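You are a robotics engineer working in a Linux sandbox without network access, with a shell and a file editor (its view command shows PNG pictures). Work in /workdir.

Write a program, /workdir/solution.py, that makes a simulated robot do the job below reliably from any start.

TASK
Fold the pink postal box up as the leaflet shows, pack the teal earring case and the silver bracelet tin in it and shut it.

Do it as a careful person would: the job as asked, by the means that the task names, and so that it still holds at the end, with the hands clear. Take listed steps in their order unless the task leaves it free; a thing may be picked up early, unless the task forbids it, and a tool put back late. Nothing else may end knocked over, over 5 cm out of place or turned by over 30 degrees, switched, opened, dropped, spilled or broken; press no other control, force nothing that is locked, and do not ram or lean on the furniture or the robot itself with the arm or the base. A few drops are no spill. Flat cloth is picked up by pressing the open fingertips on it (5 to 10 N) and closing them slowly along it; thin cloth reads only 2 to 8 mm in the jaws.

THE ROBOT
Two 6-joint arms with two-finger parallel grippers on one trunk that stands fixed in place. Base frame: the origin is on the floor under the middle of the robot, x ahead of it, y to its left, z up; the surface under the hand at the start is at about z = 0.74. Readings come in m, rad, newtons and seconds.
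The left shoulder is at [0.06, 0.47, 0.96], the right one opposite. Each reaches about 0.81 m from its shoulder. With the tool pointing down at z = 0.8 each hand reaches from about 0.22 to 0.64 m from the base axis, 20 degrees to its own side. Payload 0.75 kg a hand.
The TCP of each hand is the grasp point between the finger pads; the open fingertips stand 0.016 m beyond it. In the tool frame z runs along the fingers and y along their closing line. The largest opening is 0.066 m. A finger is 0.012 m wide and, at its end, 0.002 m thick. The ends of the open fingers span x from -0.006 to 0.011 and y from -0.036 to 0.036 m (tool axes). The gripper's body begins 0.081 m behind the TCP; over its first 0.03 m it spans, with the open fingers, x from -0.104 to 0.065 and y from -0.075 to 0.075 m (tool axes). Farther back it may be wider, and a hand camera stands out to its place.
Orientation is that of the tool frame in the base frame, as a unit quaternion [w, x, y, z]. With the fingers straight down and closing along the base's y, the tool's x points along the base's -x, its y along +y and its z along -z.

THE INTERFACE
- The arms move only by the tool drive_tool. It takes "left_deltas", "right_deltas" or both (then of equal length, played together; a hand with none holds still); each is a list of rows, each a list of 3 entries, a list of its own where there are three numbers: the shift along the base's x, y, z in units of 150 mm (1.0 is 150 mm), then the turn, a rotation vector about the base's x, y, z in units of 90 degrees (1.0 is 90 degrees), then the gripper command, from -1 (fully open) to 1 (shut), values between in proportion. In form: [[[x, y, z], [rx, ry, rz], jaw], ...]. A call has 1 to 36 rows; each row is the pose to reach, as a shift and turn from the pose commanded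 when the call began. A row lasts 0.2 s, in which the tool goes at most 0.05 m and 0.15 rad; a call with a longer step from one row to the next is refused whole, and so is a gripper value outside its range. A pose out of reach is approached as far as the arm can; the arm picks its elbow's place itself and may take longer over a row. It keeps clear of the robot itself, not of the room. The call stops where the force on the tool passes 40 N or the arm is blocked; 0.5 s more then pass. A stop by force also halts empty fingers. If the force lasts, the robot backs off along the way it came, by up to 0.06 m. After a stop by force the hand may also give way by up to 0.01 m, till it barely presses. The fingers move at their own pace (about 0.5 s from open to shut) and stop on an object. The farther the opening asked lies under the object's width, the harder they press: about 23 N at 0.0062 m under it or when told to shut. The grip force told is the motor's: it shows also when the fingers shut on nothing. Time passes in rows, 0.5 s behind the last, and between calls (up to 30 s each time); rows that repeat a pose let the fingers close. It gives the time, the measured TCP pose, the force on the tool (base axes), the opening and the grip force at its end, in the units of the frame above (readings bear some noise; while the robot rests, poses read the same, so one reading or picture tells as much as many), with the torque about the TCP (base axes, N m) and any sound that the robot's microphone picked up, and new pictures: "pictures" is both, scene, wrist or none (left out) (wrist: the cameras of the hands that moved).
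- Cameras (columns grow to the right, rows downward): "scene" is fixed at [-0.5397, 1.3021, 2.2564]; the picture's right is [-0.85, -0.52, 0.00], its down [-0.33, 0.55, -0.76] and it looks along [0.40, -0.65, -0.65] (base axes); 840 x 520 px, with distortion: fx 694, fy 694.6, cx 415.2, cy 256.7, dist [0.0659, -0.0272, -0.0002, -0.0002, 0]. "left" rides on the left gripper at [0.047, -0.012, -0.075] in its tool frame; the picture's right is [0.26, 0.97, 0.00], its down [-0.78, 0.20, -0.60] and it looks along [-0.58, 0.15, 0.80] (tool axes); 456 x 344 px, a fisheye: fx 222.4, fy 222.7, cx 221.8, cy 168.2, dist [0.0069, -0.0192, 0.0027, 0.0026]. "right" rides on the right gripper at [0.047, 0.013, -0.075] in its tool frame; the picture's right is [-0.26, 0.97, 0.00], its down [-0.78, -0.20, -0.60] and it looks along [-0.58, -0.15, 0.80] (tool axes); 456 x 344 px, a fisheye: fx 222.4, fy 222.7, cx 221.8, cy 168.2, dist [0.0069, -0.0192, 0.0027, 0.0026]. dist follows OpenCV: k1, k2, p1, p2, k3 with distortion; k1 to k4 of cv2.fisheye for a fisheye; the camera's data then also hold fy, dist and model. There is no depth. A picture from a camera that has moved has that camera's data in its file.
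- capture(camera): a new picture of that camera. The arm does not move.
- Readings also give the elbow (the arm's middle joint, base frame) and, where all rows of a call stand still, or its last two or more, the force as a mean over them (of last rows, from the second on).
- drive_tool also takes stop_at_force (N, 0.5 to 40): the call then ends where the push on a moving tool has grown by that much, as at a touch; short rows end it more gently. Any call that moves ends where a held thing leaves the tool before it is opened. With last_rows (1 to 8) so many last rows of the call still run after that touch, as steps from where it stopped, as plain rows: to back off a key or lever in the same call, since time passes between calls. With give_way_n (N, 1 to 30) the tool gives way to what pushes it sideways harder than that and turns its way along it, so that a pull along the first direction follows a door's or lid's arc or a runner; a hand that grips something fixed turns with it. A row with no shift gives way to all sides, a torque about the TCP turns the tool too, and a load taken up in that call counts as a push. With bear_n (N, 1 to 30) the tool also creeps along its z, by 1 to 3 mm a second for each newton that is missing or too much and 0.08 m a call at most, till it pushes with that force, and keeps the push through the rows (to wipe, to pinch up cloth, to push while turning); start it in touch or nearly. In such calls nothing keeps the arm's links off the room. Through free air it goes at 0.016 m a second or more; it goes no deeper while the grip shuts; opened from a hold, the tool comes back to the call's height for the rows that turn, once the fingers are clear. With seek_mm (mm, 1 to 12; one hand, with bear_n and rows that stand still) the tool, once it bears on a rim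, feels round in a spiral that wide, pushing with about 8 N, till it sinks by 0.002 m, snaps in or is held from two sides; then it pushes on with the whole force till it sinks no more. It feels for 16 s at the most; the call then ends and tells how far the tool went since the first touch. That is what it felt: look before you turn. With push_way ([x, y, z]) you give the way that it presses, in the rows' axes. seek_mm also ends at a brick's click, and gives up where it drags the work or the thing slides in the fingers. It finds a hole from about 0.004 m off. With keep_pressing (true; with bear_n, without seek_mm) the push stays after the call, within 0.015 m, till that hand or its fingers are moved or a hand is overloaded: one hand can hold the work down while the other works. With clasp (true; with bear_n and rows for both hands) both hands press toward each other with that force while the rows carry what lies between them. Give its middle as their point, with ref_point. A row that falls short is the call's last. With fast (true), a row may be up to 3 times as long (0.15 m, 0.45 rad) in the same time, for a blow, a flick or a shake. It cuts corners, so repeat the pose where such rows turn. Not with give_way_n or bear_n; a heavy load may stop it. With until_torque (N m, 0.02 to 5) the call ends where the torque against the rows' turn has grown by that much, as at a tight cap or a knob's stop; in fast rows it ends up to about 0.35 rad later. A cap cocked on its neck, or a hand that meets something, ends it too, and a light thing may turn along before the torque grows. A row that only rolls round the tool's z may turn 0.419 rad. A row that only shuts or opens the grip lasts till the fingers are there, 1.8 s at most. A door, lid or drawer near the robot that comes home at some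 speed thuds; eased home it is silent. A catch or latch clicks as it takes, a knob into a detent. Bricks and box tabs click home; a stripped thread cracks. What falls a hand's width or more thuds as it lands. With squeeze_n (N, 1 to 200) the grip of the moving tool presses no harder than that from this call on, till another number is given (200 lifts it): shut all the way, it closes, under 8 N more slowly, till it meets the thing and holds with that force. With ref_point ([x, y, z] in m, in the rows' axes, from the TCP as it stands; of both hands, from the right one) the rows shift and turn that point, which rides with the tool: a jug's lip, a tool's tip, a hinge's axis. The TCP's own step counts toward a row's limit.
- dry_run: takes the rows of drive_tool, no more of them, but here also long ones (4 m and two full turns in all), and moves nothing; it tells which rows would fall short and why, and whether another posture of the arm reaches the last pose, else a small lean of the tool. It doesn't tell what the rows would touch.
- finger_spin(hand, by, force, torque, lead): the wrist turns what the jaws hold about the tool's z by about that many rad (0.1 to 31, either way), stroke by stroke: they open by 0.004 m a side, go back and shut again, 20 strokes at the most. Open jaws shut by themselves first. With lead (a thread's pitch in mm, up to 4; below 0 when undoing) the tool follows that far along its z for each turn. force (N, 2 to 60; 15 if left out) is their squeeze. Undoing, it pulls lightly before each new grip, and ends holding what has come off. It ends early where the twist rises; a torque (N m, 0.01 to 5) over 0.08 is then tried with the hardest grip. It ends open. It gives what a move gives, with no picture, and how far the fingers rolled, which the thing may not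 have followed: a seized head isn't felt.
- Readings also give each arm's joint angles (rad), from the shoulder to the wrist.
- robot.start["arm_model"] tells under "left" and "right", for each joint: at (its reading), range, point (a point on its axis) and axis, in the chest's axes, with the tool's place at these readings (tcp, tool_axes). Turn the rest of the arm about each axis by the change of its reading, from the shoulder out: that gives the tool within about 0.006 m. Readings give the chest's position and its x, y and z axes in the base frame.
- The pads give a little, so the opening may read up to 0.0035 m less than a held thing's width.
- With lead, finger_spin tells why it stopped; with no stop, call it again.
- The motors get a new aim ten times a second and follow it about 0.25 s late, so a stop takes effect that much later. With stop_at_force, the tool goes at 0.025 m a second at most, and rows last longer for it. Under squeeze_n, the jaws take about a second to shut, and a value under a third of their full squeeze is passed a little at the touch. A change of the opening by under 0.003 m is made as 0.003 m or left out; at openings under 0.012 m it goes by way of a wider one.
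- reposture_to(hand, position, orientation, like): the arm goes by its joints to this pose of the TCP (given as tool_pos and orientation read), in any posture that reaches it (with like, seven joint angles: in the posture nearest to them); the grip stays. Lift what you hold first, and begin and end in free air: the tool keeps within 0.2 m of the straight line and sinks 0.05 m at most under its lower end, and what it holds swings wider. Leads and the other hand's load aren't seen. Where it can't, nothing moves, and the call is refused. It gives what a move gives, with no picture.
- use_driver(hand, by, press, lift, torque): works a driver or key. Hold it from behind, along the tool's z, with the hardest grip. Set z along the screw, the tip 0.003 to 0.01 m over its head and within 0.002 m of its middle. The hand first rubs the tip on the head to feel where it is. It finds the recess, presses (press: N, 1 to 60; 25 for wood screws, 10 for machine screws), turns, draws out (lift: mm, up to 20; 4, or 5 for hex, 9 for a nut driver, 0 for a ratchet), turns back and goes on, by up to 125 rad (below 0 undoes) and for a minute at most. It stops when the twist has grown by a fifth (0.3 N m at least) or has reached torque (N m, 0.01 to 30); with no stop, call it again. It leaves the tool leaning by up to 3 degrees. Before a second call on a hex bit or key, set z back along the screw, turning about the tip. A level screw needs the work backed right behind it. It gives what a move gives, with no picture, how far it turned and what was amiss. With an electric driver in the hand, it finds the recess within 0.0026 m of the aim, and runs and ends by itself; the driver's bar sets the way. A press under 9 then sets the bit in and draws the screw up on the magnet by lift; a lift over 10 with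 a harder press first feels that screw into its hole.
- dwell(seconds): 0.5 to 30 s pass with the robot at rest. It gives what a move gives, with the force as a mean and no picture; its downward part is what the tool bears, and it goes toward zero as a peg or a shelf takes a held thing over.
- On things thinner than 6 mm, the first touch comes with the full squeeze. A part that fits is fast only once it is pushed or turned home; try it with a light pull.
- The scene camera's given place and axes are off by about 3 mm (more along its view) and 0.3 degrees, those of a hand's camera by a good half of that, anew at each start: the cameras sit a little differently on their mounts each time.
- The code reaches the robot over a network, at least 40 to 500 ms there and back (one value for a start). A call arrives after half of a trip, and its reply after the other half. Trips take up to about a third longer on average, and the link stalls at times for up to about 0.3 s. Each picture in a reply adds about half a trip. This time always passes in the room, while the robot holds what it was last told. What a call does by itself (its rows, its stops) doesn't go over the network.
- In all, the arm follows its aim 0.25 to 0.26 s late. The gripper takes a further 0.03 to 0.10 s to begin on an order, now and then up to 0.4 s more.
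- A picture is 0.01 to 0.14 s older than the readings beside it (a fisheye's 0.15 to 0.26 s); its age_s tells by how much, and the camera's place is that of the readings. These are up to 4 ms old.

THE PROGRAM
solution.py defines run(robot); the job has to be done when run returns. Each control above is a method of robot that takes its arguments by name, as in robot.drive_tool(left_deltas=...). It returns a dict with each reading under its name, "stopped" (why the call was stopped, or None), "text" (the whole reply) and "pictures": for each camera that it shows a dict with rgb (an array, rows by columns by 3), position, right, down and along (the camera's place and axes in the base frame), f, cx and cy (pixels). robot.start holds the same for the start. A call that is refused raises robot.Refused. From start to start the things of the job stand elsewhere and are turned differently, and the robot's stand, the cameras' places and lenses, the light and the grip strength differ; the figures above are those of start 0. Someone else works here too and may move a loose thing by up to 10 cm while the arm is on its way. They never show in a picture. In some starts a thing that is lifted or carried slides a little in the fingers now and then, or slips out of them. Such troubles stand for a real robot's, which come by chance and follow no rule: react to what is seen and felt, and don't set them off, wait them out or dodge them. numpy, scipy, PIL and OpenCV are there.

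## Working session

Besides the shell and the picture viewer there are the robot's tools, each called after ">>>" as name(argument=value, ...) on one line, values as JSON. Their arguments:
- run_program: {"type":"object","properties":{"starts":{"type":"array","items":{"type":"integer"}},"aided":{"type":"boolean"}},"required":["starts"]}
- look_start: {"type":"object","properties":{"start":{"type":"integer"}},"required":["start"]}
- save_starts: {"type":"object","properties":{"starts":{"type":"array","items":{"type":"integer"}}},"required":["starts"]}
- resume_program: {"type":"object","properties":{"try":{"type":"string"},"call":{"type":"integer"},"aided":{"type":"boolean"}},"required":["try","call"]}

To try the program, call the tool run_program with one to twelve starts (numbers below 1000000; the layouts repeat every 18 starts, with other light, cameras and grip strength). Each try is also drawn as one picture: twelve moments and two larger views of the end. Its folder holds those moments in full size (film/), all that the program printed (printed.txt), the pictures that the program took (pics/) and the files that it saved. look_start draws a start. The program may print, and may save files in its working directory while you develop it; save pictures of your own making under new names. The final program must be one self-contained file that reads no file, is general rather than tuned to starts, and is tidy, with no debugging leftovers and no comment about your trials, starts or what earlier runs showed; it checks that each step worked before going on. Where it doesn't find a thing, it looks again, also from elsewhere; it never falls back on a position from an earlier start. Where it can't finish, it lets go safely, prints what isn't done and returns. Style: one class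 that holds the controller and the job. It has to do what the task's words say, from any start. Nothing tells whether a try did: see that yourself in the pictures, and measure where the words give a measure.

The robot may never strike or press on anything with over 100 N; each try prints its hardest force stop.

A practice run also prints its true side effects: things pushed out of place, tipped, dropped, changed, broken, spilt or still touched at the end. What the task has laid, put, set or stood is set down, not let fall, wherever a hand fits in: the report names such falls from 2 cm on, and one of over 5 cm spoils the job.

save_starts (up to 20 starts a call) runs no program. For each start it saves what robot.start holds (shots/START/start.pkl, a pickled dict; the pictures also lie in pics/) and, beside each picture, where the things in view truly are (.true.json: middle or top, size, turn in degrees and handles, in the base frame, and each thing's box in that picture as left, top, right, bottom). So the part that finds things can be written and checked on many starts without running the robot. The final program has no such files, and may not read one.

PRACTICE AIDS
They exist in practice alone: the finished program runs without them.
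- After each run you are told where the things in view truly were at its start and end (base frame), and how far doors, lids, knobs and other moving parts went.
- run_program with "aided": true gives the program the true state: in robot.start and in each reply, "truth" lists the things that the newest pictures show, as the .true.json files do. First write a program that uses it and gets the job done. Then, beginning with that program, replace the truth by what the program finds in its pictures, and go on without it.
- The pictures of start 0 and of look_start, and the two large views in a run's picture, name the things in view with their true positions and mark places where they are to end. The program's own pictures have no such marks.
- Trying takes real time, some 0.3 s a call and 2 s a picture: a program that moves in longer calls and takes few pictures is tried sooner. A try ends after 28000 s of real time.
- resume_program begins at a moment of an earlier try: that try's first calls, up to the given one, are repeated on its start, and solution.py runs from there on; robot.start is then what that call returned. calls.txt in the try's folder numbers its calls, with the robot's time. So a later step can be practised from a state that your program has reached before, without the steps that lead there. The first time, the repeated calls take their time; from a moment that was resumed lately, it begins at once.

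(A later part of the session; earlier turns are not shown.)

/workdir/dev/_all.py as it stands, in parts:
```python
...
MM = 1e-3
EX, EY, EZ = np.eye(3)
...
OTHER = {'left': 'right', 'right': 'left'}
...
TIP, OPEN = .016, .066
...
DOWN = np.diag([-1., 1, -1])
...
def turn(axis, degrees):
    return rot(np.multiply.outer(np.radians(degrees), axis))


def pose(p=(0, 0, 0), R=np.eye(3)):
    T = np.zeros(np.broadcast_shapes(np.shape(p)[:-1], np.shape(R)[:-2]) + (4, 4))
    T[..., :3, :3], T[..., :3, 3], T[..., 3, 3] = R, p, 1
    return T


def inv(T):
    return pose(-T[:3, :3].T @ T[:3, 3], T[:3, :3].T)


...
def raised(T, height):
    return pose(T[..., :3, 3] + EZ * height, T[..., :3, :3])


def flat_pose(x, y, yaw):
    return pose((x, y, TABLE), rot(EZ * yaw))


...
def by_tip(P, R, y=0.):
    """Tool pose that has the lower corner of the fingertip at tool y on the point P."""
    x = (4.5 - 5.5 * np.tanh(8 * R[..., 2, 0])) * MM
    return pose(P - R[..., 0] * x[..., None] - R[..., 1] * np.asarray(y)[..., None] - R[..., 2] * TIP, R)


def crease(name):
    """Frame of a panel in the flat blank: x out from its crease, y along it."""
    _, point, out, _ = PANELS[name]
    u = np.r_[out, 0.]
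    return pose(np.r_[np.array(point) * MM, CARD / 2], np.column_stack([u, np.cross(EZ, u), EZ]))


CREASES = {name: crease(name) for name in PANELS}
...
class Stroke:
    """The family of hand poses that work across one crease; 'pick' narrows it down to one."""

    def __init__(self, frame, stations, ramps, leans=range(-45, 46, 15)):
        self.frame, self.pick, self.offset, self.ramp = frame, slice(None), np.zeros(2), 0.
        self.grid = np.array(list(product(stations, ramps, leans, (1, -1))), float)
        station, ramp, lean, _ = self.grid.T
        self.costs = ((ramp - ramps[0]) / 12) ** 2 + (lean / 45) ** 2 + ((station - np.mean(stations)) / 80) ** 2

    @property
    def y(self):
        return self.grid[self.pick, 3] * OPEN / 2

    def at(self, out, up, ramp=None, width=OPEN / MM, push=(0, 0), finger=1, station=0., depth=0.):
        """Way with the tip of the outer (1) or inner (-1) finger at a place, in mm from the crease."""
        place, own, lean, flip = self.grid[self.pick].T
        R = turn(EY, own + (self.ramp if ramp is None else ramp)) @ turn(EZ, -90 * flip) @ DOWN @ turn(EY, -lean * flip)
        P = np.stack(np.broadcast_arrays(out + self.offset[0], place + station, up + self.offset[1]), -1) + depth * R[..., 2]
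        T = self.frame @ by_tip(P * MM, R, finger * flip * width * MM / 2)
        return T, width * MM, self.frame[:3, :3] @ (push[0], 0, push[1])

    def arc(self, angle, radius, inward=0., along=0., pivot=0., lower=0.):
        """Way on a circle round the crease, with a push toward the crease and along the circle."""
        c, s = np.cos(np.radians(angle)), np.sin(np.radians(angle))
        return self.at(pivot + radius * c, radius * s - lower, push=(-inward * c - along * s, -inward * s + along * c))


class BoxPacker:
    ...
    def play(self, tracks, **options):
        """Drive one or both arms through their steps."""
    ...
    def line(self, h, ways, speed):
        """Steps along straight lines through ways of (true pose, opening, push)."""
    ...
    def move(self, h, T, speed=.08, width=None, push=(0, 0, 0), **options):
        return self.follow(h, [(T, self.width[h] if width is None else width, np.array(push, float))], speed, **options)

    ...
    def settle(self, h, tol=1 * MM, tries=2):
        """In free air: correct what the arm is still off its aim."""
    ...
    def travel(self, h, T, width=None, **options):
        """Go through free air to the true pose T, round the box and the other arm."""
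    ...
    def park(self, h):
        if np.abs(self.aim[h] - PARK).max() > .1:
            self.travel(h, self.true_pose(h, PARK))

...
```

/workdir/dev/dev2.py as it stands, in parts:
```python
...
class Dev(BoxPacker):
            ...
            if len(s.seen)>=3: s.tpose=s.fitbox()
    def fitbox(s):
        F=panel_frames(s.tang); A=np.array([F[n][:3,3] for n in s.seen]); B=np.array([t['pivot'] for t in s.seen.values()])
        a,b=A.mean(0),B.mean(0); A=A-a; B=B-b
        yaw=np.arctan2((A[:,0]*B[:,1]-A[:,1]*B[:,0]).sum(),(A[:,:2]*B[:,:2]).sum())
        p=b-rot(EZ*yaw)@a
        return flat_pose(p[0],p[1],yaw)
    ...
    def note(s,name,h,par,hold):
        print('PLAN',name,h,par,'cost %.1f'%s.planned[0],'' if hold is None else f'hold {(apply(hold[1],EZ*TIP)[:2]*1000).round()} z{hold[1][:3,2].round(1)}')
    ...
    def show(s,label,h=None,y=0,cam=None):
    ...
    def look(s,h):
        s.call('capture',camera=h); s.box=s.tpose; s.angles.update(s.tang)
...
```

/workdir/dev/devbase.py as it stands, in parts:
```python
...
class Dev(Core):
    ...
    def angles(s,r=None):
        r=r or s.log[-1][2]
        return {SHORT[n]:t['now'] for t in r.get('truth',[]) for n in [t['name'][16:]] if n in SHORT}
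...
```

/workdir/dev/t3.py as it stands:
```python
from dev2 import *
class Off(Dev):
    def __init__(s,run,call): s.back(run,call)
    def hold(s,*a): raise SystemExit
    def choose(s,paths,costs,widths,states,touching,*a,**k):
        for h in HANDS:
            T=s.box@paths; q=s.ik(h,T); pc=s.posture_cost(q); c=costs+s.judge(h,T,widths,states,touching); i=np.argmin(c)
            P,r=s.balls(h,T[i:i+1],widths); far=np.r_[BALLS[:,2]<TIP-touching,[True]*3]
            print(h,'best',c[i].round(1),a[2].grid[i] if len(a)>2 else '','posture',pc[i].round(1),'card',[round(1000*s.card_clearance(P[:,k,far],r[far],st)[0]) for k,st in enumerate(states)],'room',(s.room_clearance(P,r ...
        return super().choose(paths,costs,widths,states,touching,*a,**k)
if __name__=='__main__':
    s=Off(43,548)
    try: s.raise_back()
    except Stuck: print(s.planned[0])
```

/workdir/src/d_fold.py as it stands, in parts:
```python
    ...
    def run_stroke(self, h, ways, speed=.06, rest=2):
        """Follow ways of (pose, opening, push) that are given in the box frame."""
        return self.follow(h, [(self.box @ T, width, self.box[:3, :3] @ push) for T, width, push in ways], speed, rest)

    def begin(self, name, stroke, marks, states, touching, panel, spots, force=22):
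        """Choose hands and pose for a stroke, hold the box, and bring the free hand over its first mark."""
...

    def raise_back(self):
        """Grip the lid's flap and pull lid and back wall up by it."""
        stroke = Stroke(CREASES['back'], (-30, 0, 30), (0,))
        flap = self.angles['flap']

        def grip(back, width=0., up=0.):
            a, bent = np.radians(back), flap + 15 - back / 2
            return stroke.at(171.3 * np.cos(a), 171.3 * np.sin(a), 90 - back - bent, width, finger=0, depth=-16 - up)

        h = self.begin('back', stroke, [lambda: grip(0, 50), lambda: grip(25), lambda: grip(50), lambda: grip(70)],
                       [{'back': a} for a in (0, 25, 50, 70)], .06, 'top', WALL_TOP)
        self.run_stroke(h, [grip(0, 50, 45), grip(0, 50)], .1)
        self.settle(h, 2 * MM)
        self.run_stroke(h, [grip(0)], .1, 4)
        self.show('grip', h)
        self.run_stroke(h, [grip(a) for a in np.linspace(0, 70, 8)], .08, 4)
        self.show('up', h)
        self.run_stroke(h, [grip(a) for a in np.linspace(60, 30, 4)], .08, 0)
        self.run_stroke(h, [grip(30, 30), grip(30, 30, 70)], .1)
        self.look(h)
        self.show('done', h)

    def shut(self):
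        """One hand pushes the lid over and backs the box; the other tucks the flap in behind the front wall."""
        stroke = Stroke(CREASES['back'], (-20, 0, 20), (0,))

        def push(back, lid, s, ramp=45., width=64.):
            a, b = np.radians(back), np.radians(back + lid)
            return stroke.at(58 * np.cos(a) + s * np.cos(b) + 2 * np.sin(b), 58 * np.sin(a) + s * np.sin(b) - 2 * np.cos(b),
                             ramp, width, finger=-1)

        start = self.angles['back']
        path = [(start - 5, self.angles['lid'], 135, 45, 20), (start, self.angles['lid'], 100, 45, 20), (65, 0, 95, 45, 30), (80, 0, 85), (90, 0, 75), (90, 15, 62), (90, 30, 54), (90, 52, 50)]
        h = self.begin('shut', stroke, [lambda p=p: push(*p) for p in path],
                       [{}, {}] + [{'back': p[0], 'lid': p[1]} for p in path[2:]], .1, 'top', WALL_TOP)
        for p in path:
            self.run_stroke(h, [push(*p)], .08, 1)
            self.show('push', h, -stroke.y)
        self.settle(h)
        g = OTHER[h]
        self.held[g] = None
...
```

View /workdir/runs/044_start3/film.png

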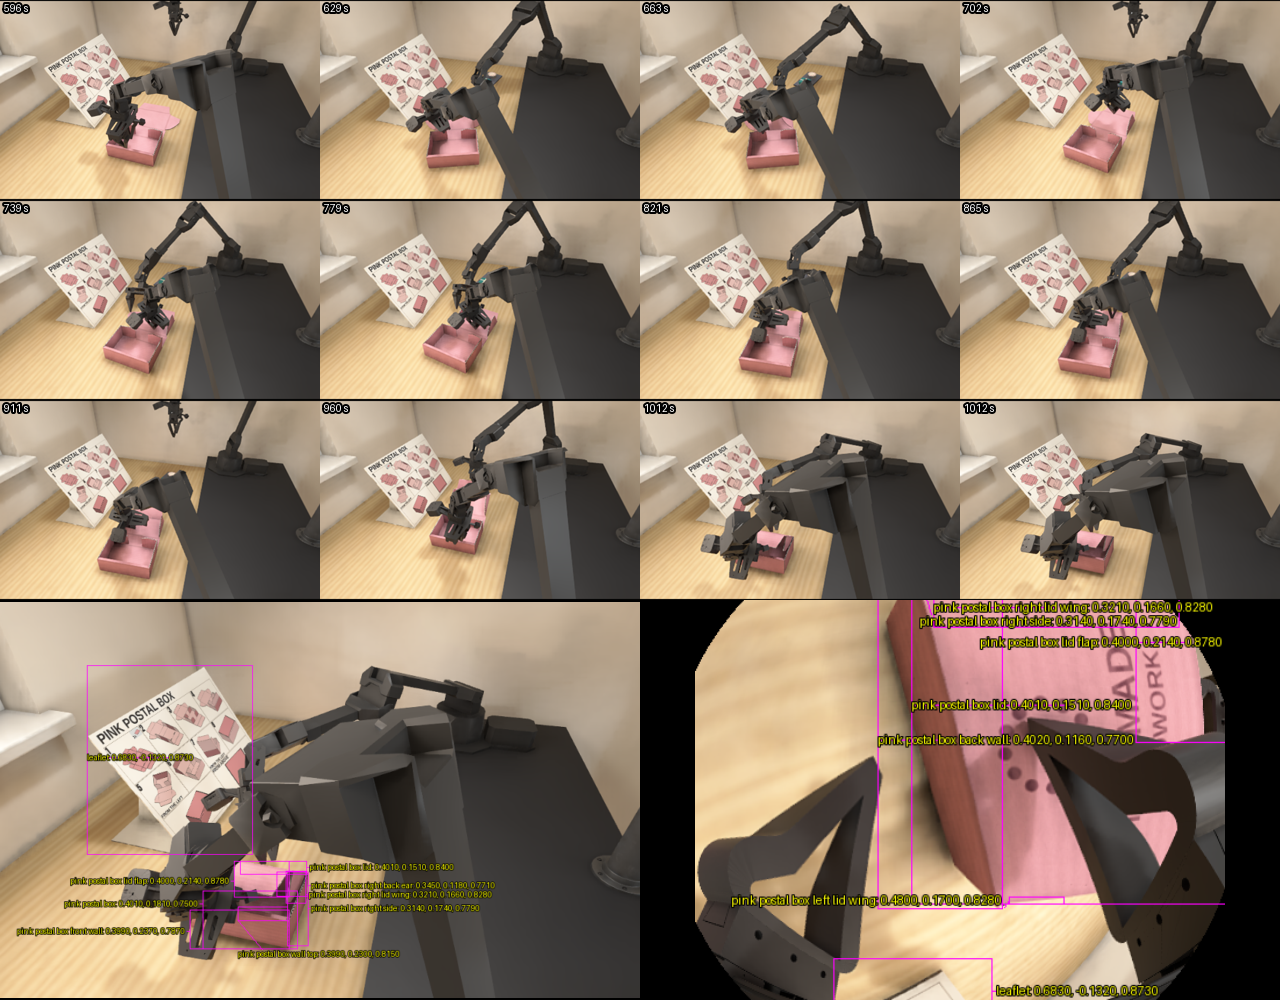

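```bash
cd /workdir
python - <<'E'
p='src/d_fold.py'; t=open(p).read()
a=t.index("    def raise_back(")
t=t[:a]+'''    def raise_back(self):
        """Grip the lid's flap and pull lid and back wall up by it, then push them upright."""
        stroke = Stroke(CREASES['back'], (-30, 0, 30), (0,))
        flap = self.angles['flap']

        def grip(back, width=0., up=0.):
            a, bent = np.radians(back), flap + 15 - back / 2
            return stroke.at(171.3 * np.cos(a), 171.3 * np.sin(a), 90 - back - bent, width, finger=0, depth=-16 - up)

        path = [(22, 0, 135, 45, 0), (27, 0, 100, 45, 0), (45, 0, 100, 45, 0), (65, 0, 95, 45, 0), (80, 0, 95, 45, 0), (90, 14, 90, 45, 0)]
        h = self.begin('back', stroke, [lambda: grip(0, 50), lambda: grip(25), lambda: grip(50), lambda: grip(65)]
                       + [lambda p=p: self.lid_push(stroke, *p) for p in path[2:]],
                       [{'back': a} for a in (0, 25, 50, 65)] + [{'back': p[0], 'lid': p[1]} for p in path[2:]], .08,
                       'floor', [(x, y, 0) for x in (-30, 0, 30) for y in (-10, 10)], 16)
        self.run_stroke(h, [grip(0, 50, 45), grip(0, 50)], .1)
        self.settle(h, 2 * MM)
        self.run_stroke(h, [grip(0)], .1, 4)
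        self.run_stroke(h, [grip(a) for a in np.linspace(0, 65, 8)], .08, 4)
        self.show('up', h)
        self.run_stroke(h, [grip(a) for a in np.linspace(55, 27, 4)], .08, 0)
        self.run_stroke(h, [grip(27, 30), grip(27, 30, 60), self.lid_push(stroke, 35, 0, 160, 45, 0)], .1)
        self.show('half', h)
        self.run_stroke(h, [self.lid_push(stroke, *p) for p in path], .08, 8)
        self.show('over', h)
        self.run_stroke(h, [self.lid_push(stroke, a, 0, s, 45, 0) for a, s in ((75, 95), (55, 100), (38, 110), (38, 150))], .1)
        self.look(h)
        self.show('done', h)

    @staticmethod
    def lid_push(stroke, back, lid, s, ramp=45., width=64.):
        """Way with a fingertip on the lid's outer face, s mm from its crease."""
        a, b = np.radians(back), np.radians(back + lid)
        return stroke.at(58 * np.cos(a) + s * np.cos(b) + 2 * np.sin(b), 58 * np.sin(a) + s * np.sin(b) - 2 * np.cos(b),
                         ramp, width, finger=-1)

    def pack(self, name, x):
        """Take a thing by its sides and set it down on the box's floor."""
        item = inv(self.box) @ self.items[name]
        grid = np.array(list(product(range(0, 360, 90 if name == 'case' else 15), (90, 270), range(-30, 31, 10))), float)
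        lean = DOWN @ turn(EY, grid[:, 2])
        pick = item @ by_tip(EZ * .003, turn(EZ, grid[:, 0]) @ lean)
        place = by_tip(np.array([x, 3, 6]) * MM, turn(EZ, grid[:, 1] + 90) @ lean)
        paths = np.stack([pick, raised(pick, .09), raised(place, .1), raised(place, .05), place], 1)
        h, i, _ = self.choose(paths, (grid[:, 2] / 20) ** 2, np.array([OPEN, .056, .056, .056, .062]), [self.angles] * 5, .03)
        self.note('pack', h, grid[i], None)
        pick, place = self.box @ pick[i], self.box @ place[i]
        self.park(OTHER[h])
        self.travel(h, raised(pick, .06), OPEN)
        self.move(h, raised(pick, .025))
        self.settle(h)
        self.move(h, pick, .04)
        self.move(h, pick, width=0., speed=.3, rest=4)
        self.show('grip', h)
        self.load = name
        self.move(h, raised(pick, .09))
        self.show('up', h)
        self.travel(h, raised(place, .1))
        self.settle(h)
        self.move(h, raised(place, .008))
        self.settle(h)
        self.move(h, place, .02, push=(0, 0, -3))
        self.show('down', h)
        self.load = None
        self.move(h, place, width=.063, speed=.3, rest=3)
        self.move(h, raised(place, .12))
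        self.look(h)
        self.show('done', h)

    def shut(self):
        """One hand pushes the lid over and backs the box; the other tucks the flap in behind the front wall."""
        stroke, tuck = Stroke(CREASES['back'], (-20, 0, 20), (0,)), Stroke(CREASES['front'], (-20, 0, 20), (35, 25, 45))

        def push(*p):
            return self.lid_push(stroke, *p)

        def finger(lid, flap, radius=38.):
            a, b = np.radians(90 - lid), np.radians(90 - lid - flap)
            return tuck.at(-123 + 113.3 * np.cos(a) + radius * np.cos(b) - 3.5 * np.sin(b),
                           58 + 113.3 * np.sin(a) + radius * np.sin(b) + 3.5 * np.cos(b), width=0)

        start, lid = self.angles['back'] + self.angles['lid'], 58
        path = [(start - 8, 0, 135, 45, 20), (start - 3, 0, 100, 45, 20), (65, 0, 95, 45, 30), (80, 0, 85), (90, 0, 75),
                (90, 15, 62), (90, 30, 54), (90, 45, 50), (90, lid, 50)]
        ways = [push(*p) for p in path]
        h, stroke.pick, _ = self.choose(np.stack([w[0] for w in ways], 1), stroke.costs, np.array([w[1] for w in ways]),
                                        [self.angles] * 2 + [{**self.angles, 'back': p[0], 'lid': p[1]} for p in path[2:]], .1)
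        self.note('shut', h, stroke.grid[stroke.pick], None)
        g = OTHER[h]
        marks = [(lid, 20), (lid, 50), (lid, 80), (lid, 100), (lid, 112), (65, 113, 32), (73, 108, 24)]
        ways = [tuck.at(3, 48, 55, 0)] + [finger(*m) for m in marks]
        _, tuck.pick, _ = self.choose(np.stack([w[0] for w in ways], 1), tuck.costs, np.zeros(len(ways)),
                                      [{**self.angles, 'back': 90, 'lid': m[0], 'flap': max(m[1], self.angles['flap'])} for m in marks[:1] + marks], .03, hands=(g,))
        self.note('tuck', g, tuck.grid[tuck.pick], None)
        self.park(h)
        self.travel(g, self.box @ tuck.at(30, 100, 55, 0)[0], 0.)
        self.run_stroke(g, [tuck.at(20, 48, 55, 0), tuck.at(3, 48, 55, 0)])
        self.settle(g)
        self.travel(h, self.box @ raised(push(*path[0])[0], .05), .02)
        for p in path:
            self.run_stroke(h, [push(*p)], .08, 1)
            self.show('push', h, -stroke.y)
        self.settle(h)
        self.look(h)
        self.show('lid', h, -stroke.y)
        self.run_stroke(g, [tuck.at(50, 55, 55, 0), tuck.at(50, 130, 45, 0), finger(*marks[0])])
        self.look(g)
        self.show('left', g)
        for m in marks[1:5]:
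            self.run_stroke(g, [finger(*m)], .06, 1)
            self.show('tuck', g)
        for m, ramp, width in ((marks[5], 38, 61), (marks[6], 32, 60)):
            a, b = [self.line(k, [(self.box @ w[0], w[1], w[2])], .02) for k, w in ((h, push(90, m[0], 50, ramp, width)), (g, finger(*m)))]
            self.play({h: a + a[-1:] * 2, g: b + b[-1:] * 2})
            self.show('both', g)
        self.run_stroke(g, [tuck.at(20, 90, width=0), tuck.at(30, 150, width=0)], .08)
        self.show('out', g)
        self.run_stroke(h, [push(90, 82, 50, 25, 58), push(90, 94, 50, 19, 58)], .04, 4)
        self.show('shut', h, -stroke.y)
        self.run_stroke(h, [stroke.at(-40, 100, 19, 58, finger=-1), stroke.at(-20, 160, 19, 58, finger=-1)], .06)
        self.show('free', h, -stroke.y)

'''
open(p,'w').write(t)
p='dev/dev2.py'; t=open(p).read()
t=t.replace("    def fitbox(s):","""    @property
    def items(s):
        return {k:pose(np.array(s.T[n]['centre'])-EZ*.009,turn(EZ,s.T[n]['yaw'])) for k,n in (('case','teal earring case'),('tin','silver bracelet tin'))}
    def fitbox(s):""")
open(p,'w').write(t)
E
cd dev; cat > t4.py <<'E'
from t3 import *
s=Off(43,548); s.choose=lambda *a,**k: Dev.choose(s,*a,**k)
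def ex(*a,**k): raise SystemExit
s.park=ex
for y in (.08,.03,-.02):
  s.box=flat_pose(.39,y,np.pi); s.angles['back']=0; print(y)
  for f in (s.raise_back,lambda:s.pack('case',36),lambda:s.pack('tin',-36),s.shut):
    try: f()
    except Stuck: print('stuck')
    except SystemExit: pass
    s.angles['back']=45
E
python t4.py
```

```text
0.08
PLAN back right [ 0.  0.  0. -1.] cost 2.0 hold [-1. 11.] z[ 0.   0.4 -0.9]
PLAN pack right [ 90.  90. -30.] cost 15.4 
stuck
PLAN shut right [20.  0.  0. -1.] cost 0.1 
PLAN tuck left [ 0. 25.  0.  1.] cost 11.6 
0.03
PLAN back right [-30.   0.  15.  -1.] cost 2.3 hold [ 0. 11.] z[ 0.   0.4 -0.9]
PLAN pack right [270. 270.  10.] cost 1.1 
PLAN pack right [ 75.  90. -30.] cost 5.6 
PLAN shut right [20.  0.  0. -1.] cost 0.1 
PLAN tuck left [ 0. 25.  0.  1.] cost 11.6 
-0.02
PLAN back right [ 0.  0. 15. -1.] cost 1.9 hold [-30.  11.] z[-0.1  0.4 -0.9]
PLAN pack right [180.  90.   0.] cost 0.5 
PLAN pack right [285. 270.  10.] cost 0.9 
PLAN shut right [ 0.  0.  0. -1.] cost 0.0 
PLAN tuck left [ 0. 25.  0.  1.] cost 11.6 
```

```bash
cd /workdir; ls; wc -l src/* dev/*.py; cat solution.py
```

```text
dev
pics
runs
shots
snaps
solution.py
src
start0
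   193 src/a_head.py
   192 src/b_arm.py
   163 src/c_plan.py
   298 src/d_fold.py
   846 dev/_all.py
    18 dev/a1.py
    34 dev/a2.py
    11 dev/a3.py
    11 dev/a4.py
    17 dev/a5.py
    12 dev/a6.py
    12 dev/a7.py
    24 dev/base0.py
   272 dev/core.py
   107 dev/dev2.py
   104 dev/devbase.py
    22 dev/e1.py
    28 dev/e2.py
    41 dev/fit0.py
    18 dev/kin.py
    22 dev/off.py
    17 dev/t1.py
     6 dev/t2.py
    14 dev/t3.py
    11 dev/t4.py
    12 dev/trace.py
    44 dev/util.py
    38 dev/viz.py
  2587 total
import sys; sys.path.insert(0,'/workdir/dev')
from dev2 import *
def job(s):
    s.back(43,548)
    s.raise_back(); s.shut()
def run(robot): main(robot,job)
```

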